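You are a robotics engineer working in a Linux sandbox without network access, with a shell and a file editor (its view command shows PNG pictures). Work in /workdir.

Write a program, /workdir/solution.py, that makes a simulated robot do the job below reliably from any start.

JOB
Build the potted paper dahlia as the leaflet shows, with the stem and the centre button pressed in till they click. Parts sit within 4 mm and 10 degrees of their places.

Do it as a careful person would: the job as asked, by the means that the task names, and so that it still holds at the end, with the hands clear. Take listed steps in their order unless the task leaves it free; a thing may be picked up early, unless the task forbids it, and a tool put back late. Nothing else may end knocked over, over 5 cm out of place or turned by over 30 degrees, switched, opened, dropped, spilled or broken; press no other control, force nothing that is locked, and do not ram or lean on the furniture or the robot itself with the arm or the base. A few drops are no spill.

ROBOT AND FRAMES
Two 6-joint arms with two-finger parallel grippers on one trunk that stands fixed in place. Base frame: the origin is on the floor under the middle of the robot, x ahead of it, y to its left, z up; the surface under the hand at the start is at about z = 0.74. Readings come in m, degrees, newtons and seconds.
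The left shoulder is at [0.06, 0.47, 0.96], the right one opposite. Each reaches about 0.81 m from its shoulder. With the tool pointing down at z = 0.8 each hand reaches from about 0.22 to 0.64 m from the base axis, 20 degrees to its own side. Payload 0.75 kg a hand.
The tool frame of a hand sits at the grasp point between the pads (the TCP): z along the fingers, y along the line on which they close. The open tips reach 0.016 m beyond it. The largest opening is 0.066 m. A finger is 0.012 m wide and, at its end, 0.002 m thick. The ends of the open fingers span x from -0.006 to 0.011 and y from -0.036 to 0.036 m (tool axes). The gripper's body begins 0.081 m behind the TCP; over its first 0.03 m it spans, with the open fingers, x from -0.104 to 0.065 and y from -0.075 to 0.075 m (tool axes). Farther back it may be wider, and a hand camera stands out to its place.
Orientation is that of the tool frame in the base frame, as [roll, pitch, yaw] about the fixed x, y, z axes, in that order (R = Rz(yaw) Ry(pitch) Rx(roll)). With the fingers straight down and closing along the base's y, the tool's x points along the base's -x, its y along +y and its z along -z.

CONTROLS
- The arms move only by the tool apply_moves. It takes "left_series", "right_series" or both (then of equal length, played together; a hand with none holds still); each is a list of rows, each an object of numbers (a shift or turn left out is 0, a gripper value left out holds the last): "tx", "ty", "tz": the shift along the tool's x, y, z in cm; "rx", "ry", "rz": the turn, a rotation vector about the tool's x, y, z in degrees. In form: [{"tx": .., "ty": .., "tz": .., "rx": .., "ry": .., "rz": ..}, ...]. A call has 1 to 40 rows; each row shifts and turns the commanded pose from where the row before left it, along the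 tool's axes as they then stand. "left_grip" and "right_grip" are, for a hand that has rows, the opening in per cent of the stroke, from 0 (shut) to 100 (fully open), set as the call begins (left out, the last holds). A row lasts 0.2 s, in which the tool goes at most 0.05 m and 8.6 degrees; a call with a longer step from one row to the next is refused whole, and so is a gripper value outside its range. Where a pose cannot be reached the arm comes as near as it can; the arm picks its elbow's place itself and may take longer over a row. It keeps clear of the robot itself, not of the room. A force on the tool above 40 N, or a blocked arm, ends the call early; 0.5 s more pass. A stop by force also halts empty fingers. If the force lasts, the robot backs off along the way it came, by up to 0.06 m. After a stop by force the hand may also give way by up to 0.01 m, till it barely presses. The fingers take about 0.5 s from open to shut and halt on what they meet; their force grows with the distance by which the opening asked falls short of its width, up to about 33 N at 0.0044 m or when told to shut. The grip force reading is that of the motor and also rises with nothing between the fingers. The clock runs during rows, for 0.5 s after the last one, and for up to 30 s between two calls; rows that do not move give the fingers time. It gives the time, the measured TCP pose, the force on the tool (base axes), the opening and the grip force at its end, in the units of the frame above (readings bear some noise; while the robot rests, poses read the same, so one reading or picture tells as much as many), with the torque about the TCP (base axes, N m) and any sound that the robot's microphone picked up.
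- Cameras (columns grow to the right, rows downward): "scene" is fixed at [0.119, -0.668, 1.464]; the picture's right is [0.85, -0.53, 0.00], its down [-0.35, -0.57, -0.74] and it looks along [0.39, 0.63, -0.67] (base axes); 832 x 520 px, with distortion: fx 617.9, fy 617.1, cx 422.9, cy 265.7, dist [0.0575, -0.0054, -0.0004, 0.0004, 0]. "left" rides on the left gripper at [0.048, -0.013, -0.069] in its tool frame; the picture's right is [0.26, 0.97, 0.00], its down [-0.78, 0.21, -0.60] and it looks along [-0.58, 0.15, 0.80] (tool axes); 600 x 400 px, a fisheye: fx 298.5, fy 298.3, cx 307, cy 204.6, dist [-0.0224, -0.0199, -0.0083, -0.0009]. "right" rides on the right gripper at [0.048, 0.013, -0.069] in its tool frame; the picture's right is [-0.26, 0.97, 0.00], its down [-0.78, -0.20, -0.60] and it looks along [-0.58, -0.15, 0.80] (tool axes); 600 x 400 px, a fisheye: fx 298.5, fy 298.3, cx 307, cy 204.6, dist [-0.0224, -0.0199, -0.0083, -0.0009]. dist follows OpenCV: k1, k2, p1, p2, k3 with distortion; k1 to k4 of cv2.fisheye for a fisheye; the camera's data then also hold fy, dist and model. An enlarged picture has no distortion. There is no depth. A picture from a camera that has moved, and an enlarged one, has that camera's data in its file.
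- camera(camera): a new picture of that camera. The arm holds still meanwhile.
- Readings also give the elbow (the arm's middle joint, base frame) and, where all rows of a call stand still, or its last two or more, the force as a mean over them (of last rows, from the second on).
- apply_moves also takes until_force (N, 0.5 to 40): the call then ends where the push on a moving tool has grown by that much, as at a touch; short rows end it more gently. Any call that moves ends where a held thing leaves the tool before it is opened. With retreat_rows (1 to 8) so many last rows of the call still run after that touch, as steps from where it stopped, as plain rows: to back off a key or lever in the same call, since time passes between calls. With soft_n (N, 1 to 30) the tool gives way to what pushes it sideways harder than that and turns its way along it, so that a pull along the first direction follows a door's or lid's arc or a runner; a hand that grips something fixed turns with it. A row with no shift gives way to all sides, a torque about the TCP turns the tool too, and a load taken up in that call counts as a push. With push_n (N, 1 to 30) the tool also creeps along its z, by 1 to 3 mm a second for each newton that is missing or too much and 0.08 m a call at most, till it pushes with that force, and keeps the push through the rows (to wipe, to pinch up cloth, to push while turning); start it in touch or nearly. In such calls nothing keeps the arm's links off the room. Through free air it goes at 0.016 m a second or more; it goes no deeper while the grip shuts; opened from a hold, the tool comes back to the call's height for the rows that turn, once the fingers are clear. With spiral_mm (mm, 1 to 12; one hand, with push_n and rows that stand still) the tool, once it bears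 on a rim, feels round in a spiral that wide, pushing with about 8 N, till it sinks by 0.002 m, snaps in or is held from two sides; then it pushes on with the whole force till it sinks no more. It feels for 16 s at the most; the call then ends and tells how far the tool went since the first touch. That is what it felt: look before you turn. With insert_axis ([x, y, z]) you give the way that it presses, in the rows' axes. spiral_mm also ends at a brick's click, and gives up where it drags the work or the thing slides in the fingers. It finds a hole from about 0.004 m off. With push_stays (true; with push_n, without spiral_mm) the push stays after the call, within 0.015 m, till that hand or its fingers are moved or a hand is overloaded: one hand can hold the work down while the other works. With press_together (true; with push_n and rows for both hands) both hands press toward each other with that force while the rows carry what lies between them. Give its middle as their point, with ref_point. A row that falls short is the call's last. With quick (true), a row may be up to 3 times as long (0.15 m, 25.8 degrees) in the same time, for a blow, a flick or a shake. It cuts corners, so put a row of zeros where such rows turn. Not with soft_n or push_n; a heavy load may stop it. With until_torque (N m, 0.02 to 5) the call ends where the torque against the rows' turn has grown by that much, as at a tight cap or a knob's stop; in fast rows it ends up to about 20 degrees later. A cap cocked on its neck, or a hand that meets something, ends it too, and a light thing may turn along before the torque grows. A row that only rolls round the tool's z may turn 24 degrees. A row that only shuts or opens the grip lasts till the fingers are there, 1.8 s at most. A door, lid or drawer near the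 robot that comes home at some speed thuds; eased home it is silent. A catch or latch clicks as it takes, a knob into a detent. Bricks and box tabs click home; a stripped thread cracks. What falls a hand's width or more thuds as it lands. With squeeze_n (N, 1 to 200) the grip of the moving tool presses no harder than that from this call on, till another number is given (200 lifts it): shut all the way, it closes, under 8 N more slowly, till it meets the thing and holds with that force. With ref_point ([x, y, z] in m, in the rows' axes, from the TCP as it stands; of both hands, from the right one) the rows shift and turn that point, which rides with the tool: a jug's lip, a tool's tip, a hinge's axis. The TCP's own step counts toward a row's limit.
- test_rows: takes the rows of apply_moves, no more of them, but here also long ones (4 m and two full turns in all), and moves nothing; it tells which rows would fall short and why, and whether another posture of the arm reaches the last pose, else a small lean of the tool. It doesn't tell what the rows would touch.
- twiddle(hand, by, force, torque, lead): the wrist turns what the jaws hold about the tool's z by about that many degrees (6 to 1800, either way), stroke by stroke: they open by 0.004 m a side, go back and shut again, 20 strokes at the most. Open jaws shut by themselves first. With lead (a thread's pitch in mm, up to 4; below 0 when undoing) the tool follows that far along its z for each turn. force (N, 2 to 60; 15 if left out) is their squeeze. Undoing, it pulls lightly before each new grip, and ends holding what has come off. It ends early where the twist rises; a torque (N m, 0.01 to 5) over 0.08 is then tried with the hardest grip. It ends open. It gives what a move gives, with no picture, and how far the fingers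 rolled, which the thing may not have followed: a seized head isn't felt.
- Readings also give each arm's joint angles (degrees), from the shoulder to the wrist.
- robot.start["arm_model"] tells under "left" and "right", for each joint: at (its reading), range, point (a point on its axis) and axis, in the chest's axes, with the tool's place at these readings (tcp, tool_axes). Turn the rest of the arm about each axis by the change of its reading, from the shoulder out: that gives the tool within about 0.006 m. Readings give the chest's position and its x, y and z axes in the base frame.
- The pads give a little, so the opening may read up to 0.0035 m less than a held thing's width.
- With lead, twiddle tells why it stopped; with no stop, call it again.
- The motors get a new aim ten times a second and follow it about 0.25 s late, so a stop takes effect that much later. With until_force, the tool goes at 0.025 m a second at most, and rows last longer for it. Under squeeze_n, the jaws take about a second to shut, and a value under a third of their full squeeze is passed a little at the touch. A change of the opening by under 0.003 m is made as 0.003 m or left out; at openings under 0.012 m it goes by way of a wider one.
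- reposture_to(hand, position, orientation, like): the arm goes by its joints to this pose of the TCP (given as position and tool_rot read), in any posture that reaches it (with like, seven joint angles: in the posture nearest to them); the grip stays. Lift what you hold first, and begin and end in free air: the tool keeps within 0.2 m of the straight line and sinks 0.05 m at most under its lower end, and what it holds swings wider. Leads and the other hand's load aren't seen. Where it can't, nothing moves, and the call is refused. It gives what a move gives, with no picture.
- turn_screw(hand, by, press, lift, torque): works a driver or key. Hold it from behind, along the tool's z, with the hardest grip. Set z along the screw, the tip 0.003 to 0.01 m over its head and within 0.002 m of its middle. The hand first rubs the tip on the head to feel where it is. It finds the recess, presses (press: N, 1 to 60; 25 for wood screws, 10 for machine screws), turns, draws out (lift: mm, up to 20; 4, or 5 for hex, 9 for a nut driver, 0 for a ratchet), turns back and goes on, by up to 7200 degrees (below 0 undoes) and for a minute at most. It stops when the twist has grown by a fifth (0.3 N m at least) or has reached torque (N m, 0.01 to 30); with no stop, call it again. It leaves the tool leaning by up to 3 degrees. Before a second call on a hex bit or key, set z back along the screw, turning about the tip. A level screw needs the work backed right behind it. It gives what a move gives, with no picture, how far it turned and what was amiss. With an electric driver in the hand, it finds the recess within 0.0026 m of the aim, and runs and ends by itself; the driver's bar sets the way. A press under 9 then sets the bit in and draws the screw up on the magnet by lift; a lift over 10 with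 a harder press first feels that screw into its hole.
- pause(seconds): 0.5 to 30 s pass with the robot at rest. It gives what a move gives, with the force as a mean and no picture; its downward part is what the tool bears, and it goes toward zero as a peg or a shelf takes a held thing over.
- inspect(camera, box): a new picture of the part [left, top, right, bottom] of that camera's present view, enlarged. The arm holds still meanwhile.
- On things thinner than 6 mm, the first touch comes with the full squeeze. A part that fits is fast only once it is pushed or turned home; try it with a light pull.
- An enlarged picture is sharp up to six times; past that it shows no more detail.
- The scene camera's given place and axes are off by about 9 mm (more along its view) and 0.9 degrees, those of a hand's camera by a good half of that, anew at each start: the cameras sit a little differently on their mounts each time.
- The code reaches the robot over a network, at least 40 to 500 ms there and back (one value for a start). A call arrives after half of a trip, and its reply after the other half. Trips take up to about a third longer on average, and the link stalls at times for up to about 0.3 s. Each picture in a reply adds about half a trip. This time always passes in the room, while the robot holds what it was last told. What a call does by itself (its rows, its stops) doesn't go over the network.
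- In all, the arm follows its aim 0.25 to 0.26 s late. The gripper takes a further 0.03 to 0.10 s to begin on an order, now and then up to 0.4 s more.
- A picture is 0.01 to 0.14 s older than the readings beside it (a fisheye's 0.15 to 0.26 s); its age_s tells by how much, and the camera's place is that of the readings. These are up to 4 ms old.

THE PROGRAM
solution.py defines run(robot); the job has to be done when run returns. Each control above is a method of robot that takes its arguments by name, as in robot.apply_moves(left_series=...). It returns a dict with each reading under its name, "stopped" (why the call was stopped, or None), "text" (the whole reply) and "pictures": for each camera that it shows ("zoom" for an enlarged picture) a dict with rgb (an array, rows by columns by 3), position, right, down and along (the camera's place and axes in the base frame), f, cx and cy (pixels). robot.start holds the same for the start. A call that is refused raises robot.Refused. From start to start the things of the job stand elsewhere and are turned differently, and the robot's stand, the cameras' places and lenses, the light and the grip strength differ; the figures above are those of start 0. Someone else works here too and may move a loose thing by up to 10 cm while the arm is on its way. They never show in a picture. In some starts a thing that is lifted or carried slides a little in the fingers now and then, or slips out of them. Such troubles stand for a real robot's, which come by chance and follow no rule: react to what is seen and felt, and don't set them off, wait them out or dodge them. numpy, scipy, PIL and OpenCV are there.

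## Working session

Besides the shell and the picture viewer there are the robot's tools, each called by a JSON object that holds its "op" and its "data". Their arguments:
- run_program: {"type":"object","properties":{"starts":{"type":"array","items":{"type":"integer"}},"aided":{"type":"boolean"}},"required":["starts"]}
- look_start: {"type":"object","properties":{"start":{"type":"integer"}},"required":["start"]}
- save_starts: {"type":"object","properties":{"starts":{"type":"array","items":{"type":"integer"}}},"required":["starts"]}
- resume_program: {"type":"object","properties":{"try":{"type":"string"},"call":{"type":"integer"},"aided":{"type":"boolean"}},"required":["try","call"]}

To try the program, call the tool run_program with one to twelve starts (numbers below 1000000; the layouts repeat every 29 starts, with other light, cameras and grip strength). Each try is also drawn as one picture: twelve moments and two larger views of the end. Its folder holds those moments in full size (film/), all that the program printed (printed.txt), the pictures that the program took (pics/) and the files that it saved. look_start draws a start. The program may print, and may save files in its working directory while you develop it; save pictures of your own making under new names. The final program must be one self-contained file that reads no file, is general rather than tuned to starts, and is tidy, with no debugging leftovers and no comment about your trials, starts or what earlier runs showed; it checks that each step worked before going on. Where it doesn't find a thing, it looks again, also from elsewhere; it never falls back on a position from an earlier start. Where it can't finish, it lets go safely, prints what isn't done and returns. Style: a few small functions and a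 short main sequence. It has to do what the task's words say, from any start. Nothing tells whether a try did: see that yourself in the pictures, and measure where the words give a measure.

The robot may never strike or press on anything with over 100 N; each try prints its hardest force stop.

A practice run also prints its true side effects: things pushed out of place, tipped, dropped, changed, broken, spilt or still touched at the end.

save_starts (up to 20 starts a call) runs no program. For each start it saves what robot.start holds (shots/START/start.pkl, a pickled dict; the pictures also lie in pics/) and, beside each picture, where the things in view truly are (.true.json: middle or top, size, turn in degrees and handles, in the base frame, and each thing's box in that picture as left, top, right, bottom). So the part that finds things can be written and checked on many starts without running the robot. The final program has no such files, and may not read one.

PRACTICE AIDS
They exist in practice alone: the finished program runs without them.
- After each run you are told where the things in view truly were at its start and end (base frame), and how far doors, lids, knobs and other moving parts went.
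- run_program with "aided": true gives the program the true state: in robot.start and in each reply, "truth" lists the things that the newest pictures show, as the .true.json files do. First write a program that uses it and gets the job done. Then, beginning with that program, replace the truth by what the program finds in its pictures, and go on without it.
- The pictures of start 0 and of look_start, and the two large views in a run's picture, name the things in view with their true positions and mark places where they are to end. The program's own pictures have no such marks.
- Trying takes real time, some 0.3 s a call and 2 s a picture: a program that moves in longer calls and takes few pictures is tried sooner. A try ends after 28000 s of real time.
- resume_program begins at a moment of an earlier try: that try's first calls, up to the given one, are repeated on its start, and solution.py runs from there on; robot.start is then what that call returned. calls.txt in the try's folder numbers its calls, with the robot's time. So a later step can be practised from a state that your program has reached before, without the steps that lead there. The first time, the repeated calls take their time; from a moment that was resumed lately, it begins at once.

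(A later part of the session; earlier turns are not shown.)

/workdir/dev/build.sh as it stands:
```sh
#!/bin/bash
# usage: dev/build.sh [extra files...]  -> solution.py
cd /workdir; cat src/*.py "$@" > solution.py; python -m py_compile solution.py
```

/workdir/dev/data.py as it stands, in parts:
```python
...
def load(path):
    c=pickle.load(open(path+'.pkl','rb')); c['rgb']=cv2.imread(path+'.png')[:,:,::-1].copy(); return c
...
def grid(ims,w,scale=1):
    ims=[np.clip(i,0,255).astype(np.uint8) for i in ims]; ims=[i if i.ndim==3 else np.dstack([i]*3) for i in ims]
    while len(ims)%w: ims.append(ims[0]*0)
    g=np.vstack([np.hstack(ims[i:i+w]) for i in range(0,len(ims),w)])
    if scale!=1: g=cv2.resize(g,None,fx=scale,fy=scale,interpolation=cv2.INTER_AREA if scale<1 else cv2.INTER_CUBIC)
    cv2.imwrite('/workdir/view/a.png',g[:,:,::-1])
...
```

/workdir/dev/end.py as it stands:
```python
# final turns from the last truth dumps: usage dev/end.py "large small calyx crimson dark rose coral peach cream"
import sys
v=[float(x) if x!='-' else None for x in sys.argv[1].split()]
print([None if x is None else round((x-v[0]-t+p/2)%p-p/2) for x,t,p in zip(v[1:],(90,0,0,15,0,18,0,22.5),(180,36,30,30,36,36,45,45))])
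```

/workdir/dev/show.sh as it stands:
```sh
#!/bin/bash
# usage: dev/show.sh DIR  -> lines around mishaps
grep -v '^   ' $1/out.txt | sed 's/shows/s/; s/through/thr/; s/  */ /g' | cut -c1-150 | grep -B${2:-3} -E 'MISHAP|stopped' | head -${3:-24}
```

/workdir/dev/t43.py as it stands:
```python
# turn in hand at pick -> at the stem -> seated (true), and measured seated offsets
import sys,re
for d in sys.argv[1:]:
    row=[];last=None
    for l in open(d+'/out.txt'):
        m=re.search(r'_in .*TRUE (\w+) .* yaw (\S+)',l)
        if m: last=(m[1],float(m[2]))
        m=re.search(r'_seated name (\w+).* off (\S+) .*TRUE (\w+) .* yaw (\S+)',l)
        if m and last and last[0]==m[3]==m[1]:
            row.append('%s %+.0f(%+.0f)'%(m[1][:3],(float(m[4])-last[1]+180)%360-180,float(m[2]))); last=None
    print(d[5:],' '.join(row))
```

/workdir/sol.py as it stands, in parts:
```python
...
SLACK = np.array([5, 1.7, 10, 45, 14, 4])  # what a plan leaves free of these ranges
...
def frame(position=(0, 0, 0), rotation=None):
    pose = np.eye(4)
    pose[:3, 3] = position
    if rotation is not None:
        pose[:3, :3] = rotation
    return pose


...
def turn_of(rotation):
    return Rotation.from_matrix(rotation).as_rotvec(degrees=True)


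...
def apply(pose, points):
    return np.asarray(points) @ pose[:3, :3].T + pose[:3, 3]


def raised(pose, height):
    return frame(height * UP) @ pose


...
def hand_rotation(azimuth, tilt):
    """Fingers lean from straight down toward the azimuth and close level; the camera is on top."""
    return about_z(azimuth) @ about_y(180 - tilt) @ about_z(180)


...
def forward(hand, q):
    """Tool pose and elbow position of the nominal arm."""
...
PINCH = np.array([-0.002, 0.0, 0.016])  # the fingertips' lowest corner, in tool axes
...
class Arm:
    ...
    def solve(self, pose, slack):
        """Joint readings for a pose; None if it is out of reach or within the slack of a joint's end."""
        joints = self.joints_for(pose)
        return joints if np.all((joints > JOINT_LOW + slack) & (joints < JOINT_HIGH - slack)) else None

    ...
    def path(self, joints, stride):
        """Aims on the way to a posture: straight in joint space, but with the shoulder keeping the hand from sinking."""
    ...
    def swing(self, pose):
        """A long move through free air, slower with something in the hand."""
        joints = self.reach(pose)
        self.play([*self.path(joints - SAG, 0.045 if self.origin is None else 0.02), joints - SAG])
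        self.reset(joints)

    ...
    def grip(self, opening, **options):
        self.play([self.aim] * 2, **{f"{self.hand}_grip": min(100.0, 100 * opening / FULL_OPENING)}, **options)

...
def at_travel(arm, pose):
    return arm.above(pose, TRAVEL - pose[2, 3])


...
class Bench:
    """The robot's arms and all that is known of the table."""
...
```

{"op": "run_program", "data": {"starts": [30,32,38,39,40,43,44,45,46,47,48], "aided": true}}

```text
start 30: the program ran to its end; ended at 2286 s after 1874 calls; force stops 0; side effects: none; picture: runs/034_start30/film.png
truly, at the start (base frame, m): weighted clay pot middle [0.457, 0.021, 0.765], turned -91.0 degrees; felt soil disc middle [0.342, 0.018, 0.745], turned 107.0 degrees; stem sleeve middle [0.339, -0.105, 0.75], turned -48.0 degrees; large leaf pair middle [0.582, 0.194, 0.746], turned 86.0 degrees; stem sleeve middle [0.497, 0.161, 0.75], turned -167.0 degrees; small leaf pair middle [0.466, -0.249, 0.746], turned -102.0 degrees; stem sleeve middle [0.267, -0.013, 0.75], turned -40.0 degrees; star calyx middle [0.258, 0.078, 0.746], turned 108.0 degrees; crimson petal ring middle [0.353, 0.26, 0.745], turned -83.0 degrees; dark pink petal ring middle [0.621, -0.246, 0.746], turned 10.0 degrees; rose pink petal ring middle [0.294, -0.222, 0.748], turned -95.0 degrees; coral petal ring middle [0.486, 0.266, 0.749], turned -2.0 degrees; peach petal ring middle [0.494, -0.127, 0.749], turned -163.0 degrees; cream petal ring middle [0.443, 0.144, 0.749], turned 81.0 degrees; stamen ring middle [0.269, -0.058, 0.745], turned -131.0 degrees; flower stem middle [0.567, 0.004, 0.858], turned -11.0 degrees
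truly, at the end (base frame, m): weighted clay pot middle [0.457, 0.021, 0.765], turned -91.0 degrees; felt soil disc middle [0.458, 0.021, 0.795], turned 122.0 degrees; stem sleeve middle [0.457, 0.021, 0.811], turned -43.0 degrees; large leaf pair middle [0.457, 0.021, 0.827], turned 59.0 degrees; stem sleeve middle [0.457, 0.021, 0.874], turned -130.0 degrees; small leaf pair middle [0.457, 0.021, 0.858], turned -31.0 degrees; stem sleeve middle [0.457, 0.021, 0.843], turned -6.0 degrees; crimson petal ring middle [0.457, 0.021, 0.901], turned -63.0 degrees; dark pink petal ring middle [0.457, 0.021, 0.912], turned 44.0 degrees; rose pink petal ring middle [0.457, 0.021, 0.924], turned -121.0 degrees; coral petal ring middle [0.457, 0.021, 0.935], turned 8.0 degrees; peach petal ring middle [0.457, 0.021, 0.945], turned -167.0 degrees; cream petal ring middle [0.457, 0.021, 0.955], turned 81.0 degrees; stamen ring middle [0.457, 0.021, 0.961], turned -100.0 degrees; flower stem middle [0.457, 0.021, 0.866], turned -2.0 degrees; centre button middle [0.457, 0.021, 0.978], turned -94.0 degrees
Starting over, because the left arm was stopped.
Starting over, because the left arm was stopped.
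Starting over, because the left arm was stopped.
The dahlia is built.

start 32: the program ran to its end; ended at 2416 s after 1780 calls; force stops 0; side effects: none; picture: runs/034_start32/film.png
truly, at the start (base frame, m): weighted clay pot middle [0.434, 0.071, 0.765], turned 98.0 degrees; felt soil disc middle [0.223, 0.124, 0.745], turned 165.0 degrees; stem sleeve middle [0.297, -0.006, 0.75], turned -53.0 degrees; large leaf pair middle [0.538, 0.319, 0.746], turned -99.0 degrees; stem sleeve middle [0.339, 0.169, 0.75], turned -58.0 degrees; small leaf pair middle [0.371, -0.138, 0.746], turned -109.0 degrees; stem sleeve middle [0.427, 0.297, 0.75], turned -26.0 degrees; star calyx middle [0.236, 0.228, 0.746], turned 165.0 degrees; crimson petal ring middle [0.262, 0.389, 0.745], turned -90.0 degrees; dark pink petal ring middle [0.495, -0.117, 0.746], turned -71.0 degrees; rose pink petal ring middle [0.239, -0.088, 0.748], turned -75.0 degrees; coral petal ring middle [0.421, 0.391, 0.749], turned 41.0 degrees; peach petal ring middle [0.422, 0.175, 0.749], turned -93.0 degrees; cream petal ring middle [0.307, 0.1, 0.749], turned -174.0 degrees; stamen ring middle [0.532, 0.048, 0.745], turned 73.0 degrees; flower stem middle [0.54, 0.15, 0.858], turned -15.0 degrees
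truly, at the end (base frame, m): weighted clay pot middle [0.436, 0.071, 0.765], turned 97.0 degrees; felt soil disc middle [0.437, 0.072, 0.795], turned -139.0 degrees; stem sleeve middle [0.436, 0.072, 0.874], turned 21.0 degrees; large leaf pair middle [0.437, 0.072, 0.827], turned -147.0 degrees; stem sleeve middle [0.437, 0.071, 0.843], turned 53.0 degrees; small leaf pair middle [0.437, 0.071, 0.858], turned -57.0 degrees; stem sleeve middle [0.437, 0.072, 0.811], turned -12.0 degrees; crimson petal ring middle [0.436, 0.071, 0.901], turned -88.0 degrees; dark pink petal ring middle [0.436, 0.071, 0.912], turned -42.0 degrees; rose pink petal ring middle [0.436, 0.071, 0.924], turned -42.0 degrees; coral petal ring middle [0.436, 0.071, 0.935], turned -20.0 degrees; peach petal ring middle [0.436, 0.071, 0.945], turned -53.0 degrees; cream petal ring middle [0.436, 0.072, 0.955], turned -166.0 degrees; stamen ring middle [0.437, 0.072, 0.961], turned 174.0 degrees; flower stem middle [0.436, 0.071, 0.866], turned -30.0 degrees; centre button middle [0.436, 0.071, 0.978], turned -53.0 degrees
The dahlia is built.

start 38: the program ran to its end; ended at 1914 s after 1567 calls; force stops 0; side effects: none; picture: runs/034_start38/film.png
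truly, at the start (base frame, m): weighted clay pot middle [0.445, -0.025, 0.765], turned -90.0 degrees; felt soil disc middle [0.403, 0.094, 0.745], turned -108.0 degrees; large leaf pair middle [0.539, 0.172, 0.746], turned 0.0 degrees; stem sleeve middle [0.56, -0.013, 0.75], turned 124.0 degrees; small leaf pair middle [0.477, -0.346, 0.746], turned 71.0 degrees; star calyx middle [0.3, -0.014, 0.746], turned 104.0 degrees; crimson petal ring middle [0.352, 0.212, 0.745], turned -92.0 degrees; dark pink petal ring middle [0.631, -0.315, 0.746], turned -5.0 degrees; rose pink petal ring middle [0.284, -0.262, 0.748], turned 22.0 degrees; coral petal ring middle [0.5, 0.267, 0.749], turned -6.0 degrees; peach petal ring middle [0.507, -0.188, 0.749], turned -16.0 degrees; cream petal ring middle [0.492, 0.081, 0.749], turned -90.0 degrees; stamen ring middle [0.392, -0.264, 0.745], turned 164.0 degrees; flower stem middle [0.576, 0.065, 0.858], turned -1.0 degrees; centre button middle [0.319, -0.145, 0.749], turned 166.0 degrees; stem holder middle [0.573, 0.063, 0.757], turned -91.0 degrees
truly, at the end (base frame, m): weighted clay pot middle [0.445, -0.025, 0.765], turned -90.0 degrees; felt soil disc middle [0.445, -0.026, 0.795], turned -120.0 degrees; stem sleeve middle [0.445, -0.025, 0.874], turned 6.0 degrees; large leaf pair middle [0.445, -0.025, 0.827], turned -15.0 degrees; stem sleeve middle [0.445, -0.025, 0.843], turned 118.0 degrees; small leaf pair middle [0.445, -0.026, 0.858], turned 76.0 degrees; stem sleeve middle [0.445, -0.025, 0.811], turned -92.0 degrees; star calyx middle [0.445, -0.023, 0.89], turned 95.0 degrees; crimson petal ring middle [0.445, -0.025, 0.901], turned -133.0 degrees; dark pink petal ring middle [0.445, -0.025, 0.912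], turned 31.0 degrees; rose pink petal ring middle [0.445, -0.025, 0.924], turned -15.0 degrees; coral petal ring middle [0.445, -0.025, 0.935], turned 4.0 degrees; peach petal ring middle [0.445, -0.025, 0.945], turned -17.0 degrees; cream petal ring middle [0.445, -0.025, 0.955], turned -80.0 degrees; stamen ring middle [0.445, -0.025, 0.961], turned -150.0 degrees; flower stem middle [0.445, -0.025, 0.866], turned -7.0 degrees
The dahlia is built.

start 39: the program ran to its end; ended at 2020 s after 1627 calls; force stops 0; side effects: none; picture: runs/034_start39/film.png
truly, at the start (base frame, m): weighted clay pot middle [0.494, 0.061, 0.765], turned -91.0 degrees; felt soil disc middle [0.401, 0.107, 0.745], turned -165.0 degrees; stem sleeve middle [0.292, 0.024, 0.75], turned 104.0 degrees; large leaf pair middle [0.647, 0.253, 0.746], turned 106.0 degrees; stem sleeve middle [0.377, -0.041, 0.75], turned 92.0 degrees; small leaf pair middle [0.464, -0.171, 0.746], turned -98.0 degrees; stem sleeve middle [0.331, 0.033, 0.75], turned -142.0 degrees; star calyx middle [0.394, 0.196, 0.746], turned 6.0 degrees; crimson petal ring middle [0.374, 0.312, 0.745], turned -91.0 degrees; dark pink petal ring middle [0.575, -0.193, 0.746], turned -71.0 degrees; rose pink petal ring middle [0.365, -0.165, 0.748], turned -68.0 degrees; coral petal ring middle [0.512, 0.235, 0.749], turned 143.0 degrees; peach petal ring middle [0.443, -0.049, 0.749], turned 93.0 degrees; cream petal ring middle [0.594, 0.049, 0.749], turned -82.0 degrees; stamen ring middle [0.325, -0.268, 0.745], turned 81.0 degrees; flower stem middle [0.618, 0.13, 0.858], turned -3.0 degrees
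truly, at the end (base frame, m): weighted clay pot middle [0.496, 0.061, 0.765], turned -92.0 degrees; felt soil disc middle [0.496, 0.061, 0.795], turned 180.0 degrees; large leaf pair middle [0.496, 0.061, 0.827], turned 135.0 degrees; stem sleeve middle [0.496, 0.061, 0.811], turned 107.0 degrees; small leaf pair middle [0.496, 0.061, 0.858], turned -134.0 degrees; stem sleeve middle [0.496, 0.061, 0.843], turned -105.0 degrees; star calyx middle [0.498, 0.062, 0.89], turned 29.0 degrees; crimson petal ring middle [0.496, 0.061, 0.901], turned -74.0 degrees; dark pink petal ring middle [0.496, 0.061, 0.912], turned -89.0 degrees; rose pink petal ring middle [0.496, 0.061, 0.924], turned -46.0 degrees; coral petal ring middle [0.496, 0.061, 0.935], turned 157.0 degrees; peach petal ring middle [0.496, 0.061, 0.945], turned 89.0 degrees; cream petal ring middle [0.496, 0.061, 0.955], turned -62.0 degrees; stamen ring middle [0.496, 0.061, 0.961], turned 46.0 degrees; flower stem middle [0.496, 0.061, 0.866], turned -14.0 degrees; centre button middle [0.496, 0.061, 0.978], turned -89.0 degrees
The dahlia is built.

start 40: the program ran to its end; ended at 1808 s after 1544 calls; force stops 0; side effects: none; picture: runs/034_start40/film.png
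truly, at the start (base frame, m): weighted clay pot middle [0.454, 0.099, 0.765], turned -14.0 degrees; felt soil disc middle [0.295, -0.104, 0.745], turned -1.0 degrees; stem sleeve middle [0.353, -0.034, 0.75], turned 21.0 degrees; large leaf pair middle [0.599, 0.289, 0.746], turned 1.0 degrees; stem sleeve middle [0.432, -0.009, 0.75], turned 162.0 degrees; small leaf pair middle [0.398, -0.157, 0.746], turned -92.0 degrees; stem sleeve middle [0.332, 0.051, 0.75], turned 152.0 degrees; star calyx middle [0.27, 0.11, 0.746], turned -165.0 degrees; crimson petal ring middle [0.307, 0.269, 0.745], turned -94.0 degrees; dark pink petal ring middle [0.526, -0.204, 0.746], turned 99.0 degrees; rose pink petal ring middle [0.277, -0.273, 0.748], turned 108.0 degrees; coral petal ring middle [0.455, 0.292, 0.749], turned 98.0 degrees; peach petal ring middle [0.543, -0.008, 0.749], turned 86.0 degrees; cream petal ring middle [0.599, 0.193, 0.749], turned 16.0 degrees; stamen ring middle [0.245, -0.005, 0.745], turned -36.0 degrees; flower stem middle [0.56, 0.11, 0.858], turned 17.0 degrees
truly, at the end (base frame, m): weighted clay pot middle [0.455, 0.099, 0.765], turned -14.0 degrees; felt soil disc middle [0.456, 0.099, 0.795], turned 26.0 degrees; stem sleeve middle [0.455, 0.099, 0.811], turned 37.0 degrees; large leaf pair middle [0.456, 0.099, 0.827], turned -30.0 degrees; stem sleeve middle [0.455, 0.099, 0.843], turned 168.0 degrees; small leaf pair middle [0.455, 0.099, 0.858], turned -119.0 degrees; crimson petal ring middle [0.455, 0.099, 0.901], turned -60.0 degrees; dark pink petal ring middle [0.455, 0.099, 0.912], turned 161.0 degrees; rose pink petal ring middle [0.455, 0.099, 0.924], turned 83.0 degrees; coral petal ring middle [0.455, 0.099, 0.935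], turned 61.0 degrees; peach petal ring middle [0.455, 0.099, 0.945], turned 60.0 degrees; cream petal ring middle [0.455, 0.099, 0.955], turned -8.0 degrees; stamen ring middle [0.455, 0.099, 0.961], turned 23.0 degrees; flower stem middle [0.455, 0.099, 0.866], turned 11.0 degrees; centre button middle [0.455, 0.099, 0.978], turned 155.0 degrees
The dahlia is built.

start 43: the program ran to its end; ended at 2407 s after 1659 calls; force stops 0; side effects: none; picture: runs/034_start43/film.png
truly, at the start (base frame, m): weighted clay pot middle [0.46, -0.068, 0.765], turned -85.0 degrees; felt soil disc middle [0.329, -0.143, 0.745], turned -137.0 degrees; stem sleeve middle [0.297, -0.207, 0.75], turned 144.0 degrees; large leaf pair middle [0.583, 0.167, 0.746], turned -103.0 degrees; stem sleeve middle [0.572, 0.051, 0.75], turned -12.0 degrees; small leaf pair middle [0.413, -0.225, 0.746], turned -94.0 degrees; stem sleeve middle [0.464, -0.144, 0.75], turned -64.0 degrees; star calyx middle [0.35, 0.033, 0.746], turned -170.0 degrees; crimson petal ring middle [0.304, 0.156, 0.745], turned 15.0 degrees; dark pink petal ring middle [0.523, -0.331, 0.746], turned -160.0 degrees; rose pink petal ring middle [0.278, -0.336, 0.748], turned 95.0 degrees; coral petal ring middle [0.465, 0.167, 0.749], turned 53.0 degrees; peach petal ring middle [0.592, -0.191, 0.749], turned 42.0 degrees; cream petal ring middle [0.466, 0.054, 0.749], turned 49.0 degrees; stamen ring middle [0.49, -0.204, 0.745], turned 95.0 degrees; flower stem middle [0.584, -0.008, 0.858], turned 31.0 degrees
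truly, at the end (base frame, m): weighted clay pot middle [0.461, -0.069, 0.765], turned -85.0 degrees; felt soil disc middle [0.461, -0.07, 0.795], turned -171.0 degrees; stem sleeve middle [0.461, -0.07, 0.811], turned 99.0 degrees; large leaf pair middle [0.461, -0.069, 0.827], turned -151.0 degrees; stem sleeve middle [0.461, -0.069, 0.874], turned -1.0 degrees; small leaf pair middle [0.461, -0.069, 0.858], turned -62.0 degrees; stem sleeve middle [0.461, -0.069, 0.843], turned -74.0 degrees; star calyx middle [0.458, -0.069, 0.89], turned 174.0 degrees; crimson petal ring middle [0.461, -0.069, 0.901], turned 0.0 degrees; dark pink petal ring middle [0.46, -0.069, 0.912], turned -106.0 degrees; rose pink petal ring middle [0.461, -0.069, 0.924], turned 101.0 degrees; coral petal ring middle [0.461, -0.07, 0.935], turned -22.0 degrees; peach petal ring middle [0.46, -0.069, 0.945], turned 74.0 degrees; cream petal ring middle [0.461, -0.069, 0.955], turned 94.0 degrees; stamen ring middle [0.461, -0.069, 0.961], turned 97.0 degrees; flower stem middle [0.461, -0.069, 0.866], turned 21.0 degrees
Starting over, because the rose pink ring is not in its place.
The dahlia is built.

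start 44: the program ran to its end; ended at 3575 s after 2285 calls; force stops 0; side effects: none; picture: runs/034_start44/film.png
truly, at the start (base frame, m): weighted clay pot middle [0.492, 0.077, 0.765], turned -95.0 degrees; felt soil disc middle [0.448, -0.037, 0.745], turned -113.0 degrees; stem sleeve middle [0.556, 0.167, 0.75], turned -51.0 degrees; large leaf pair middle [0.633, 0.287, 0.746], turned -80.0 degrees; stem sleeve middle [0.394, 0.194, 0.75], turned -97.0 degrees; small leaf pair middle [0.464, -0.156, 0.746], turned -67.0 degrees; stem sleeve middle [0.4, 0.101, 0.75], turned 16.0 degrees; star calyx middle [0.311, 0.188, 0.746], turned -109.0 degrees; crimson petal ring middle [0.339, 0.336, 0.745], turned -90.0 degrees; dark pink petal ring middle [0.624, -0.168, 0.746], turned 28.0 degrees; rose pink petal ring middle [0.342, -0.212, 0.748], turned -5.0 degrees; coral petal ring middle [0.485, 0.308, 0.749], turned -116.0 degrees; peach petal ring middle [0.33, 0.019, 0.749], turned 90.0 degrees; cream petal ring middle [0.491, 0.174, 0.749], turned -157.0 degrees; stamen ring middle [0.535, -0.044, 0.745], turned 50.0 degrees; flower stem middle [0.64, 0.064, 0.858], turned 11.0 degrees
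truly, at the end (base frame, m): weighted clay pot middle [0.493, 0.078, 0.765], turned -97.0 degrees; felt soil disc middle [0.493, 0.078, 0.795], turned -115.0 degrees; stem sleeve middle [0.493, 0.078, 0.874], turned -61.0 degrees; large leaf pair middle [0.493, 0.078, 0.827], turned -106.0 degrees; stem sleeve middle [0.493, 0.078, 0.843], turned -151.0 degrees; small leaf pair middle [0.493, 0.078, 0.858], turned 164.0 degrees; stem sleeve middle [0.493, 0.078, 0.811], turned -30.0 degrees; crimson petal ring middle [0.493, 0.078, 0.901], turned -77.0 degrees; dark pink petal ring middle [0.493, 0.078, 0.912], turned 119.0 degrees; rose pink petal ring middle [0.493, 0.078, 0.924], turned 37.0 degrees; coral petal ring middle [0.493, 0.078, 0.935], turned -159.0 degrees; peach petal ring middle [0.493, 0.078, 0.945], turned 118.0 degrees; cream petal ring middle [0.493, 0.078, 0.955], turned -80.0 degrees; stamen ring middle [0.492, 0.078, 0.961], turned 107.0 degrees; flower stem middle [0.493, 0.078, 0.866], turned -6.0 degrees; centre button middle [0.493, 0.078, 0.978], turned -55.0 degrees
Starting over, because the right arm was stopped.
Starting over, because the left arm was stopped.
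Starting over, because the left arm was stopped.
The dahlia is built.

start 45: the program ran to its end; ended at 2879 s after 2191 calls; force stops 0; side effects: none; picture: runs/034_start45/film.png
truly, at the start (base frame, m): weighted clay pot middle [0.445, 0.125, 0.765], turned -90.0 degrees; felt soil disc middle [0.295, 0.091, 0.745], turned 179.0 degrees; stem sleeve middle [0.376, 0.171, 0.75], turned -13.0 degrees; large leaf pair middle [0.592, 0.316, 0.746], turned 120.0 degrees; stem sleeve middle [0.272, 0.147, 0.75], turned -116.0 degrees; small leaf pair middle [0.601, -0.04, 0.746], turned -96.0 degrees; stem sleeve middle [0.458, -0.041, 0.75], turned 128.0 degrees; star calyx middle [0.559, 0.096, 0.746], turned 83.0 degrees; crimson petal ring middle [0.291, 0.375, 0.745], turned -87.0 degrees; dark pink petal ring middle [0.498, -0.145, 0.746], turned -103.0 degrees; rose pink petal ring middle [0.266, -0.032, 0.748], turned 91.0 degrees; coral petal ring middle [0.445, 0.404, 0.749], turned -17.0 degrees; peach petal ring middle [0.527, 0.008, 0.749], turned -3.0 degrees; cream petal ring middle [0.451, 0.295, 0.749], turned 83.0 degrees; stamen ring middle [0.465, -0.001, 0.745], turned 180.0 degrees; flower stem middle [0.626, 0.183, 0.858], turned 0.0 degrees
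truly, at the end (base frame, m): weighted clay pot middle [0.445, 0.124, 0.765], turned -90.0 degrees; felt soil disc middle [0.445, 0.124, 0.795], turned -138.0 degrees; stem sleeve middle [0.445, 0.124, 0.843], turned -40.0 degrees; large leaf pair middle [0.445, 0.124, 0.827], turned 86.0 degrees; stem sleeve middle [0.445, 0.124, 0.811], turned -72.0 degrees; small leaf pair middle [0.445, 0.124, 0.858], turned -3.0 degrees; stem sleeve middle [0.445, 0.124, 0.874], turned 110.0 degrees; crimson petal ring middle [0.445, 0.124, 0.901], turned -94.0 degrees; dark pink petal ring middle [0.445, 0.124, 0.912], turned -78.0 degrees; rose pink petal ring middle [0.445, 0.124, 0.924], turned 122.0 degrees; coral petal ring middle [0.445, 0.124, 0.935], turned -76.0 degrees; peach petal ring middle [0.445, 0.124, 0.945], turned 40.0 degrees; cream petal ring middle [0.445, 0.124, 0.955], turned 65.0 degrees; stamen ring middle [0.445, 0.124, 0.961], turned -139.0 degrees; flower stem middle [0.445, 0.124, 0.866], turned -13.0 degrees; centre button middle [0.445, 0.124, 0.978], turned -102.0 degrees
Starting over, because the calyx is not in its place.
Starting over, because a part does not go on the stem.
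The dahlia is built.

start 46: the program ran to its end; ended at 2065 s after 1703 calls; force stops 0; side effects: none; picture: runs/034_start46/film.png
truly, at the start (base frame, m): weighted clay pot middle [0.467, -0.014, 0.765], turned -108.0 degrees; felt soil disc middle [0.328, -0.032, 0.745], turned -120.0 degrees; stem sleeve middle [0.27, 0.16, 0.75], turned -38.0 degrees; large leaf pair middle [0.573, 0.226, 0.746], turned -113.0 degrees; stem sleeve middle [0.314, 0.1, 0.75], turned 8.0 degrees; small leaf pair middle [0.418, -0.169, 0.746], turned -93.0 degrees; stem sleeve middle [0.256, -0.037, 0.75], turned -72.0 degrees; star calyx middle [0.251, 0.097, 0.746], turned -55.0 degrees; crimson petal ring middle [0.324, 0.33, 0.745], turned 70.0 degrees; dark pink petal ring middle [0.537, -0.232, 0.746], turned 6.0 degrees; rose pink petal ring middle [0.316, -0.243, 0.748], turned 161.0 degrees; coral petal ring middle [0.462, 0.281, 0.749], turned 85.0 degrees; peach petal ring middle [0.591, -0.022, 0.749], turned 97.0 degrees; cream petal ring middle [0.412, 0.125, 0.749], turned 81.0 degrees; stamen ring middle [0.255, -0.078, 0.745], turned -44.0 degrees; flower stem middle [0.583, 0.091, 0.858], turned 8.0 degrees
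truly, at the end (base frame, m): weighted clay pot middle [0.471, -0.013, 0.765], turned -125.0 degrees; felt soil disc middle [0.471, -0.014, 0.795], turned 180.0 degrees; stem sleeve middle [0.471, -0.014, 0.874], turned -59.0 degrees; large leaf pair middle [0.471, -0.014, 0.827], turned -154.0 degrees; stem sleeve middle [0.471, -0.014, 0.811], turned -102.0 degrees; small leaf pair middle [0.471, -0.013, 0.858], turned -64.0 degrees; stem sleeve middle [0.471, -0.013, 0.843], turned -19.0 degrees; crimson petal ring middle [0.471, -0.013, 0.901], turned 87.0 degrees; dark pink petal ring middle [0.471, -0.013, 0.912], turned 42.0 degrees; rose pink petal ring middle [0.471, -0.013, 0.924], turned 110.0 degrees; coral petal ring middle [0.471, -0.013, 0.935], turned 58.0 degrees; peach petal ring middle [0.471, -0.013, 0.945], turned -5.0 degrees; cream petal ring middle [0.471, -0.013, 0.955], turned 109.0 degrees; stamen ring middle [0.471, -0.013, 0.961], turned 6.0 degrees; flower stem middle [0.471, -0.013, 0.866], turned -17.0 degrees; centre button middle [0.471, -0.013, 0.978], turned 4.0 degrees
The dahlia is built.

start 47: the program ran to its end; ended at 2098 s after 1733 calls; force stops 0; side effects: none; picture: runs/034_start47/film.png
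truly, at the start (base frame, m): weighted clay pot middle [0.461, 0.056, 0.765], turned -80.0 degrees; felt soil disc middle [0.332, -0.092, 0.745], turned 124.0 degrees; stem sleeve middle [0.429, -0.086, 0.75], turned -52.0 degrees; large leaf pair middle [0.595, 0.244, 0.746], turned -92.0 degrees; stem sleeve middle [0.517, 0.168, 0.75], turned 46.0 degrees; small leaf pair middle [0.405, -0.226, 0.746], turned -101.0 degrees; stem sleeve middle [0.293, -0.015, 0.75], turned -12.0 degrees; star calyx middle [0.336, 0.145, 0.746], turned -103.0 degrees; crimson petal ring middle [0.291, 0.259, 0.745], turned -93.0 degrees; dark pink petal ring middle [0.519, -0.233, 0.746], turned 115.0 degrees; rose pink petal ring middle [0.278, -0.202, 0.748], turned -18.0 degrees; coral petal ring middle [0.478, 0.263, 0.749], turned 101.0 degrees; peach petal ring middle [0.598, -0.071, 0.749], turned -103.0 degrees; cream petal ring middle [0.304, 0.068, 0.749], turned -101.0 degrees; stamen ring middle [0.299, -0.289, 0.745], turned -19.0 degrees; flower stem middle [0.582, 0.078, 0.858], turned -11.0 degrees
truly, at the end (base frame, m): weighted clay pot middle [0.465, 0.052, 0.765], turned -82.0 degrees; felt soil disc middle [0.465, 0.051, 0.795], turned 133.0 degrees; stem sleeve middle [0.465, 0.051, 0.811], turned -17.0 degrees; large leaf pair middle [0.465, 0.051, 0.827], turned -120.0 degrees; stem sleeve middle [0.465, 0.051, 0.843], turned 36.0 degrees; small leaf pair middle [0.465, 0.052, 0.858], turned -31.0 degrees; stem sleeve middle [0.465, 0.051, 0.874], turned 27.0 degrees; star calyx middle [0.465, 0.049, 0.89], turned -82.0 degrees; crimson petal ring middle [0.465, 0.051, 0.901], turned -59.0 degrees; dark pink petal ring middle [0.465, 0.051, 0.912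], turned 106.0 degrees; rose pink petal ring middle [0.465, 0.051, 0.924], turned -49.0 degrees; coral petal ring middle [0.465, 0.051, 0.935], turned 115.0 degrees; peach petal ring middle [0.465, 0.051, 0.945], turned -77.0 degrees; cream petal ring middle [0.465, 0.051, 0.955], turned -98.0 degrees; stamen ring middle [0.465, 0.051, 0.961], turned -24.0 degrees; flower stem middle [0.465, 0.052, 0.866], turned -27.0 degrees
Starting over, because the sleeve is not in its place.
The dahlia is built.

start 48: the program ran to its end; ended at 1238 s after 798 calls; force stops 0; side effects: none; picture: runs/034_start48/film.png
truly, at the start (base frame, m): weighted clay pot middle [0.365, 0.005, 0.765], turned 94.0 degrees; felt soil disc middle [0.211, -0.026, 0.745], turned -91.0 degrees; stem sleeve middle [0.406, -0.163, 0.75], turned 0.0 degrees; large leaf pair middle [0.553, 0.21, 0.746], turned -84.0 degrees; stem sleeve middle [0.262, -0.073, 0.75], turned 7.0 degrees; small leaf pair middle [0.292, -0.121, 0.746], turned 1.0 degrees; stem sleeve middle [0.494, -0.073, 0.75], turned 31.0 degrees; star calyx middle [0.208, 0.066, 0.746], turned -13.0 degrees; crimson petal ring middle [0.254, 0.236, 0.745], turned -86.0 degrees; dark pink petal ring middle [0.496, -0.19, 0.746], turned -175.0 degrees; rose pink petal ring middle [0.244, -0.252, 0.748], turned 167.0 degrees; coral petal ring middle [0.443, 0.296, 0.749], turned -109.0 degrees; peach petal ring middle [0.501, -0.006, 0.749], turned -99.0 degrees; cream petal ring middle [0.317, 0.116, 0.749], turned -114.0 degrees; stamen ring middle [0.273, -0.002, 0.745], turned 6.0 degrees; flower stem middle [0.481, 0.099, 0.858], turned 4.0 degrees
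truly, at the end (base frame, m): weighted clay pot middle [0.366, 0.005, 0.765], turned 94.0 degrees; felt soil disc middle [0.211, -0.026, 0.745], turned -91.0 degrees; stem sleeve middle [0.406, -0.163, 0.75], turned 0.0 degrees; large leaf pair middle [0.553, 0.21, 0.746], turned -84.0 degrees; stem sleeve middle [0.262, -0.073, 0.75], turned 7.0 degrees; small leaf pair middle [0.292, -0.121, 0.746], turned 1.0 degrees; stem sleeve middle [0.494, -0.073, 0.75], turned 31.0 degrees; star calyx middle [0.208, 0.066, 0.746], turned -13.0 degrees; crimson petal ring middle [0.254, 0.236, 0.745], turned -86.0 degrees; dark pink petal ring middle [0.496, -0.19, 0.746], turned -175.0 degrees; rose pink petal ring middle [0.244, -0.252, 0.748], turned 167.0 degrees; coral petal ring middle [0.443, 0.296, 0.749], turned -109.0 degrees; peach petal ring middle [0.501, -0.006, 0.749], turned -99.0 degrees; cream petal ring middle [0.317, 0.116, 0.749], turned -114.0 degrees; stamen ring middle [0.257, 0.034, 0.745], turned 24.0 degrees; flower stem middle [0.366, 0.005, 0.866], turned -11.0 degrees
Starting over, because the fingers missed the felt disc.
Starting over, because the fingers missed the felt disc.
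Starting over, because the fingers missed the felt disc.
Starting over, because the fingers missed the felt disc.
Starting over, because the fingers missed the felt disc.
Starting over, because the fingers missed the felt disc.
Starting over, because the fingers missed the felt disc.
Not done: felt disc, sleeve, large leaves, sleeve, small leaves, sleeve, calyx, crimson ring, dark pink ring, rose pink ring, coral ring, peach ring, cream ring, stamen ring, button.
```

```bash
cd /workdir; for v in "59 -31 - -63 44 -121 8 -167 81" "-147 -57 - -88 -42 -42 -20 -53 -166" "-15 76 95 -133 31 -15 4 -17 -80" "135 -134 29 -74 -89 -46 157 89 -62" "-30 -119 - -60 161 83 61 60 -8" "-151 -62 174 0 -106 101 -22 74 94" "-106 164 - -77 119 37 -159 118 -80" "86 -3 - -94 -78 122 -76 40 65" "-154 -64 - 87 42 110 58 -5 109" "-120 -31 -82 -59 106 -49 115 -77 -98"; do python dev/end.py "$v"; done; python dev/t43.py runs/034_start*; dev/show.sh runs/034_start48 4 12; grep -m3 -E '=== ' runs/034_start48/out.txt
```

```text
[0, None, -2, 0, 0, 3, -1, 0]
[0, None, -1, 0, -3, 1, 4, 4]
[1, 2, 2, 1, 0, 1, -2, 2]
[1, 2, 1, 1, -1, 4, -1, 6]
[1, None, 0, -4, 5, 1, 0, 0]
[-1, 1, 1, 0, 0, 3, 0, -2]
[0, None, -1, 0, -1, 1, -1, 4]
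[1, None, 0, 1, 0, 0, -1, 2]
[0, None, 1, 1, 12, 14, 14, 16]
[-1, 2, 1, 1, -1, 1, -2, 0]
034_start30 lar +0(-1) sma +0(+0) cal +0(+0) cri -2(-2) dar +0(+2) ros +0(+1) cor +1(+3) pea -4(-8) cre +0(-1)
034_start32 lar +4(+3) sma -1(+2) cal -5(+9) cri +0(-1) dar +0(+0) ros -2(-3) cor +1(+1) pea +4(+5) cre +4(+7)
034_start38 lar +1(+0) sma +0(+0) cal +0(+3) cri +1(+1) dar +1(+1) ros +0(-1) cor +1(+1) pea +0(-3) cre -5(-6)
034_start39 lar +0(-0) sma +0(+0) cal +1(-0) cri +0(-0) dar +0(-0) ros -1(-1) cor +3(+4) pea -1(-1) cre +4(+2)
034_start40 lar +0(+0) sma -1(+0) cal +0(+6) cri +0(+0) dar +0(-4) ros +0(+4) cor +0(+0) pea -1(-1) cre +6(+8)
034_start43 lar +0(-1) sma +6(+6) cal +0(+3) cri +0(+2) dar +0(+1) ros +0(+0) cor +0(+3) pea +0(-1) cre -3(-3)
034_start44 lar +0(-1) sma -7(-10) cal +16(+18) cri +0(-1) dar +0(-1) ros +0(-1) cor -11(-12) pea -1(-0) cre +4(+7)
034_start45 lar -5(-5) sma +1(+0) cal +1(+9) cri +1(+1) dar +0(+1) ros +0(+1) cor +1(-0) pea -3(-3) cre +1(+2)
034_start46 lar +7(+10) sma +1(+2) cal +2(+1) cri -7(-8) dar +1(+0) ros +11(+11) cor +11(+13) pea +1(+1) cre +0(+3)
034_start47 lar -1(+0) sma -1(-1) cal -11(-8) cri +1(+2) dar +1(+2) ros +0(-0) cor -1(+2) pea +0(-2) cre -2(+1)
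034_start48 
297 === thread felt disc right 129.9 30 85.84 30 0.3875 0.0125
302 025_top s 1.407 off [ 3.7 -2. 0. ]
316 026_hover name felt disc s 1.586 off [ 2.61 -1.59 0.13] T TRUE felt [211 -26 745] yaw -91.0 tilt 0
328 gripped 0 [ 1.46 -0.46 15.07]
328 MISHAP the fingers missed the felt disc
--
414 === thread felt disc left -128.8 30 -85.57 30 0.35 0.0125
453 045_top s 1.453 off [-1.3 -0.1 0. ]
464 046_hover name felt disc s 1.843 off [-0.64 0.74 1.45] T TRUE felt [211 -26 745] yaw -91.0 tilt 0
472 gripped 0 [-0.05 -2.43 51.96]
472 MISHAP the fingers missed the felt disc
--
202 === relocate stamen ring right 56.95 14 1.733 [0.26 0.03 0.75] 76 14
297 === thread felt disc right 129.9 30 85.84 30 0.3875 0.0125
414 === thread felt disc left -128.8 30 -85.57 30 0.35 0.0125
```

```bash
cd /workdir && cat > dev/t44.py <<'E'
# pot / stem / leaves truth through time
import sys,re,glob,pickle
d=sys.argv[1]; last=None
for l in open(d+'/out.txt'):
    m=re.search(r'^(\d+) (\d+)_(\w+) ',l)
    if m:
        try: T=pickle.load(open(f'{d}/v/{m[2]}.truth','rb'))
        except Exception: continue
        T=T['things'] if isinstance(T,dict) else T
        g={x['name']:x for x in T}; s=g.get('flower stem')
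        if s:
            k=(round(s['centre'][0]*1000),round(s['centre'][1]*1000),s.get('yaw'),s.get('tilt'))
            if last is None or abs(k[2]-last[2])>1.5 or k[3]!=last[3]: print(m[1],m[2],m[3],k); last=k
    elif re.search('=== thread|turned|shifted',l): print('     ',l.strip()[:90])
E
python dev/t44.py runs/034_start46 | sed 's/np.float64//; s/=== thread//' | tail -42
```

```text
121 019 top (583, 91, 8.0, 2)
160 021 hole (469, -12, -5.0, 1)
170 022 hole (469, -12, -5.0, 0)
225 023 hole (470, -12, -3.0, 3)
289 025 top (470, -13, -4.0, 0)
      390  felt disc right 108.9 30 77.17 30 0.275 0.0125
      492  sleeve right 113.3 30 77.2 30 0.2583 0.0125
      586  large leaves left 12.57 30 -23.72 30 0.1912 0.3388
      707  sleeve left -113.1 30 -63.86 30 0.2 0.1957
      808  small leaves right -12.5 30 28.39 30 0.3125 0.1
      916  sleeve right 82.93 30 77.19 30 0.4369 0.0125
      1024  calyx right 109.8 30 59.16 30 0.125 0.2125
      1121  crimson ring left -95.75 30 -66.73 30 0.5131 0.2545
      1225  dark pink ring right -20.2 30 28.34 30 0.2375 0.1
      1284 turned ((77.17431214383575), 30) 0.017 [-0.62 -0.04  0.09]
      1389  rose pink ring right 109.9 30 62.18 30 0.5 0.175
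      1492  coral ring left 30.94 30 -32.7 30 0.35 0.2626
1533 107 seated (469, -12, -5.0, 1)
      1534 turned ((-20.83505292349583), 35) 0.0069 [ 1.   -0.81  0.07]
1543 108 top (471, -13, -17.0, 0)
      1632  peach ring left -43.03 30 -38.81 30 0.1977 0.217
      1667 turned ((-20.778523849632734), 35) 0.016 [0.19 0.33 0.65]
      1760  cream ring left -94.46 30 -66.8 30 0.275 0.2288
      1830 shifted [ -0.    -0.   -12.25]
      1876  stamen ring left -108.6 30 -63.8 30 0.125 0.2219
      1968  button right 75.9 30 77.28 30 0.1329 0.0125
```

```bash
cd /workdir && awk '($1>316 && $1<329) || ($1>460 && $1<473)' runs/034_start48/steps.txt | cut -c1-100; grep -E '=== ' runs/034_start48/out.txt | tail -5; grep -l test_rows dev/e*.py; python - <<'E'
import sys,re,glob; sys.path.insert(0,'dev'); from data import *
fs=sorted(glob.glob('runs/034_start48/film/*')); print(fs[5:9])
grid([cv2.resize(cv2.imread(f)[:,:,::-1],(520,325),interpolation=cv2.INTER_AREA) for f in (fs[0],fs[6])],2)
E
```

```text
317.6 r 775.8 [ 0.73  1.94 12.4 ] [ 0.76 -0.71  0.21] [-0.4, -0.5, 1.2] 0.0645
318.8 r 764.7 [1.38 2.5  9.56] [ 0.85 -0.74 -0.1 ] [0.1, -0.9, 1.0] 0.0645
319.9 r 757.3 [2.03 2.   6.03] [ 0.99 -0.7   0.19] [-0.4, 0.2, 2.7] 0.0645
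321.1 r 752.3 [2.43 1.02 7.33] [ 1.08 -1.07  0.5 ] [0.0, -0.7, 1.0] 0.0645
321.9 r 748.9 [ 2.33  0.94 10.48] [ 1.08 -1.07  0.4 ] [0.4, 0.5, 1.2] 0.0645
322.7 r 746.7 [ 2.32  0.81 12.62] [ 1.02 -1.    0.45] [-0.6, -0.3, 1.5] 0.0645
323.4 r 745.0 [ 2.21  0.81 14.22] [ 1.02 -1.    0.45] [-1.1, -1.5, 1.6] 0.0645
460.2 l 908.0 [ 2.29 -1.47  1.98] [-0.15 -0.57  0.31] [2.1, -0.7, 2.4] 0.0648
461.4 l 861.4 [ 1.1  -0.75  0.65] [-0.49 -0.62 -0.02] [0.9, -1.5, 2.0] 0.0648
462.4 l 830.2 [ 0.79 -0.98  0.54] [-0.24 -0.42  0.02] [1.5, -1.1, 1.4] 0.0648
463.8 l 809.4 [ 0.81 -0.36  1.24] [-0.59 -0.76 -0.64] [0.6, -0.4, 1.7] 0.0648
464.5 l 795.4 [ 0.29 -0.25 14.32] [-0.47 -0.62 -0.53] [0.7, -0.2, 1.4] 0.0648
466.2 l 787.5 [-0.07 -2.93 11.52] [-0.74 -0.75 -0.33] [0.1, -0.2, 1.6] 0.0648
466.9 l 772.6 [ 0.45 -3.45 24.2 ] [-0.86 -0.76  0.03] [0.7, -1.4, 2.1] 0.0648
562 === thread felt disc left -128.8 30 -85.61 30 0.35 0.0125
711 === thread felt disc left -128.8 30 -85.57 30 0.35 0.0125
860 === thread felt disc right 129.8 30 85.59 30 0.3875 0.0125
1015 === thread felt disc left -128.8 30 -85.57 30 0.35 0.0125
1165 === thread felt disc left -128.8 30 -85.59 30 0.35 0.0125
dev/e10.py
dev/e12.py
['runs/034_start48/film/05_249s.png', 'runs/034_start48/film/06_347s.png', 'runs/034_start48/film/07_451s.png', 'runs/034_start48/film/08_668s.png']
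```

View /workdir/view/a.png

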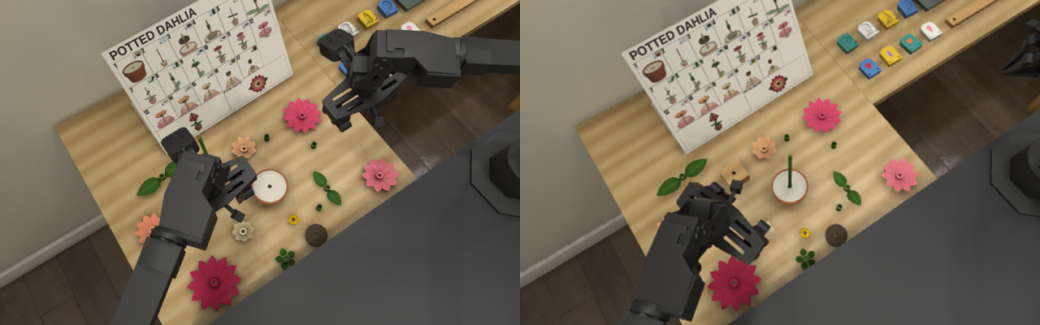

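```bash
cd /workdir && grep -n -B3 -A4 test_rows dev/e12.py | cut -c1-200 | head -20; cat > dev/e24.py <<'E'

def run(robot):
    b = Bench(robot); arm = b.arms[1]; out = []
    for opening in (0.065, 0.026):
        arm.grip(opening)
        for tilt in (21, 30, 44):
            for az in (30, 50, 90, 110, 130, 150, 160):
                start = frame((0.27, -0.03, 0.743), hand_rotation(az, tilt))
                if arm.solve(start, 0 * SLACK) is None or arm.solve(raised(start, 0.2), 0 * SLACK) is None: continue
                arm.swing(at_travel(arm, start))
                poses = [forward(arm.hand, arm.aim)[0]] + [frame((x, -0.03, z), hand_rotation(az, tilt)) @ frame(-PINCH) for x, z in [(0.33, 0.9), (0.33, 0.743), *[(x, 0.743) for x in np.r_[np.arange(0.32, 0.255, -0.01), np.arange(0.25, 0.175, -0.0025)]]]]
                steps = [np.linalg.inv(a) @ c for a, c in zip(poses, poses[1:])]
                rows = [dict(zip(("tx", "ty", "tz", "rx", "ry", "rz"), np.r_[100 * s[:3, 3], turn_of(s[:3, :3])].tolist())) for s in steps][:40]
                r = robot.test_rows(right_series=rows)
                out.append((opening, tilt, az, [apply(p, PINCH) for p in poses[1:]], r['text']))
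    pickle.dump(out, open('deck.pkl', 'wb')); print(out[3][-1][:600])
E
dev/build.sh dev/dbg.py dev/e24.py
```

```text
13-                P = hand_pose(p, bearing(p - shoulder(a.hand)) - SIDE[a.hand] * sk, tilt)
14-                L = [a.solve(raised(P, .27)), a.solve(raised(P, .15))] + a.line(raised(P, .15), P, 0.005001)
15-                if any(l is None for l in L): continue
16:                r = robot.test_rows(**{a.hand + '_series': rows_of(a, L)}); log.append((a.hand, P, sk, tilt, r['text'])); n += 1
17-        rest(a)
18-    pickle.dump(log, open('log.pkl', 'wb')); print(r.keys())
```

{"op": "run_program", "data": {"starts": [0], "aided": true}}

```text
start 0: the program ran to its end; ended at 199 s after 137 calls; force stops 0; side effects: none; picture: runs/035_start0/film.png
truly, at the start (base frame, m): weighted clay pot middle [0.351, -0.052, 0.765], turned -2.0 degrees; felt soil disc middle [0.247, -0.132, 0.745], turned 86.0 degrees; stem sleeve middle [0.457, 0.013, 0.75], turned -96.0 degrees; large leaf pair middle [0.528, 0.186, 0.746], turned 98.0 degrees; stem sleeve middle [0.548, -0.19, 0.75], turned 26.0 degrees; small leaf pair middle [0.447, -0.303, 0.746], turned -60.0 degrees; stem sleeve middle [0.431, 0.137, 0.75], turned 134.0 degrees; star calyx middle [0.284, 0.098, 0.746], turned -65.0 degrees; crimson petal ring middle [0.257, 0.244, 0.745], turned 74.0 degrees; dark pink petal ring middle [0.595, -0.333, 0.746], turned -95.0 degrees; rose pink petal ring middle [0.242, -0.28, 0.748], turned -51.0 degrees; coral petal ring middle [0.43, 0.212, 0.749], turned -1.0 degrees; peach petal ring middle [0.472, -0.137, 0.749], turned 12.0 degrees; cream petal ring middle [0.376, 0.116, 0.749], turned -10.0 degrees; stamen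 ring middle [0.255, -0.017, 0.745], turned -139.0 degrees; flower stem middle [0.529, 0.032, 0.858], turned 12.0 degrees
truly, at the end (base frame, m): weighted clay pot middle [0.351, -0.052, 0.765], turned -2.0 degrees; felt soil disc middle [0.247, -0.132, 0.745], turned 86.0 degrees; stem sleeve middle [0.457, 0.013, 0.75], turned -96.0 degrees; large leaf pair middle [0.528, 0.186, 0.746], turned 98.0 degrees; stem sleeve middle [0.548, -0.19, 0.75], turned 26.0 degrees; small leaf pair middle [0.447, -0.303, 0.746], turned -60.0 degrees; stem sleeve middle [0.431, 0.137, 0.75], turned 134.0 degrees; star calyx middle [0.284, 0.098, 0.746], turned -65.0 degrees; crimson petal ring middle [0.257, 0.244, 0.745], turned 74.0 degrees; dark pink petal ring middle [0.595, -0.333, 0.746], turned -95.0 degrees; rose pink petal ring middle [0.242, -0.28, 0.748], turned -51.0 degrees; coral petal ring middle [0.43, 0.212, 0.749], turned -1.0 degrees; peach petal ring middle [0.472, -0.137, 0.749], turned 12.0 degrees; cream petal ring middle [0.376, 0.116, 0.749], turned -10.0 degrees; stamen ring middle [0.255, -0.017, 0.745], turned -139.0 degrees; flower stem middle [0.529, 0.032, 0.858], turned 12.0 degrees
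right hand would fall short: row 15, 16, 17, 18, 19, 20, 21, 22, 23, 24, 25, 26, 27, 28, 29, 30, 31, 32, 33, 34, 35, 36, 37, 38, 39, 40 (row 15: the arm would meet the robot's body; short by 0.005 m and 0.0 degrees; no clear posture reaches the last pose from here)
```

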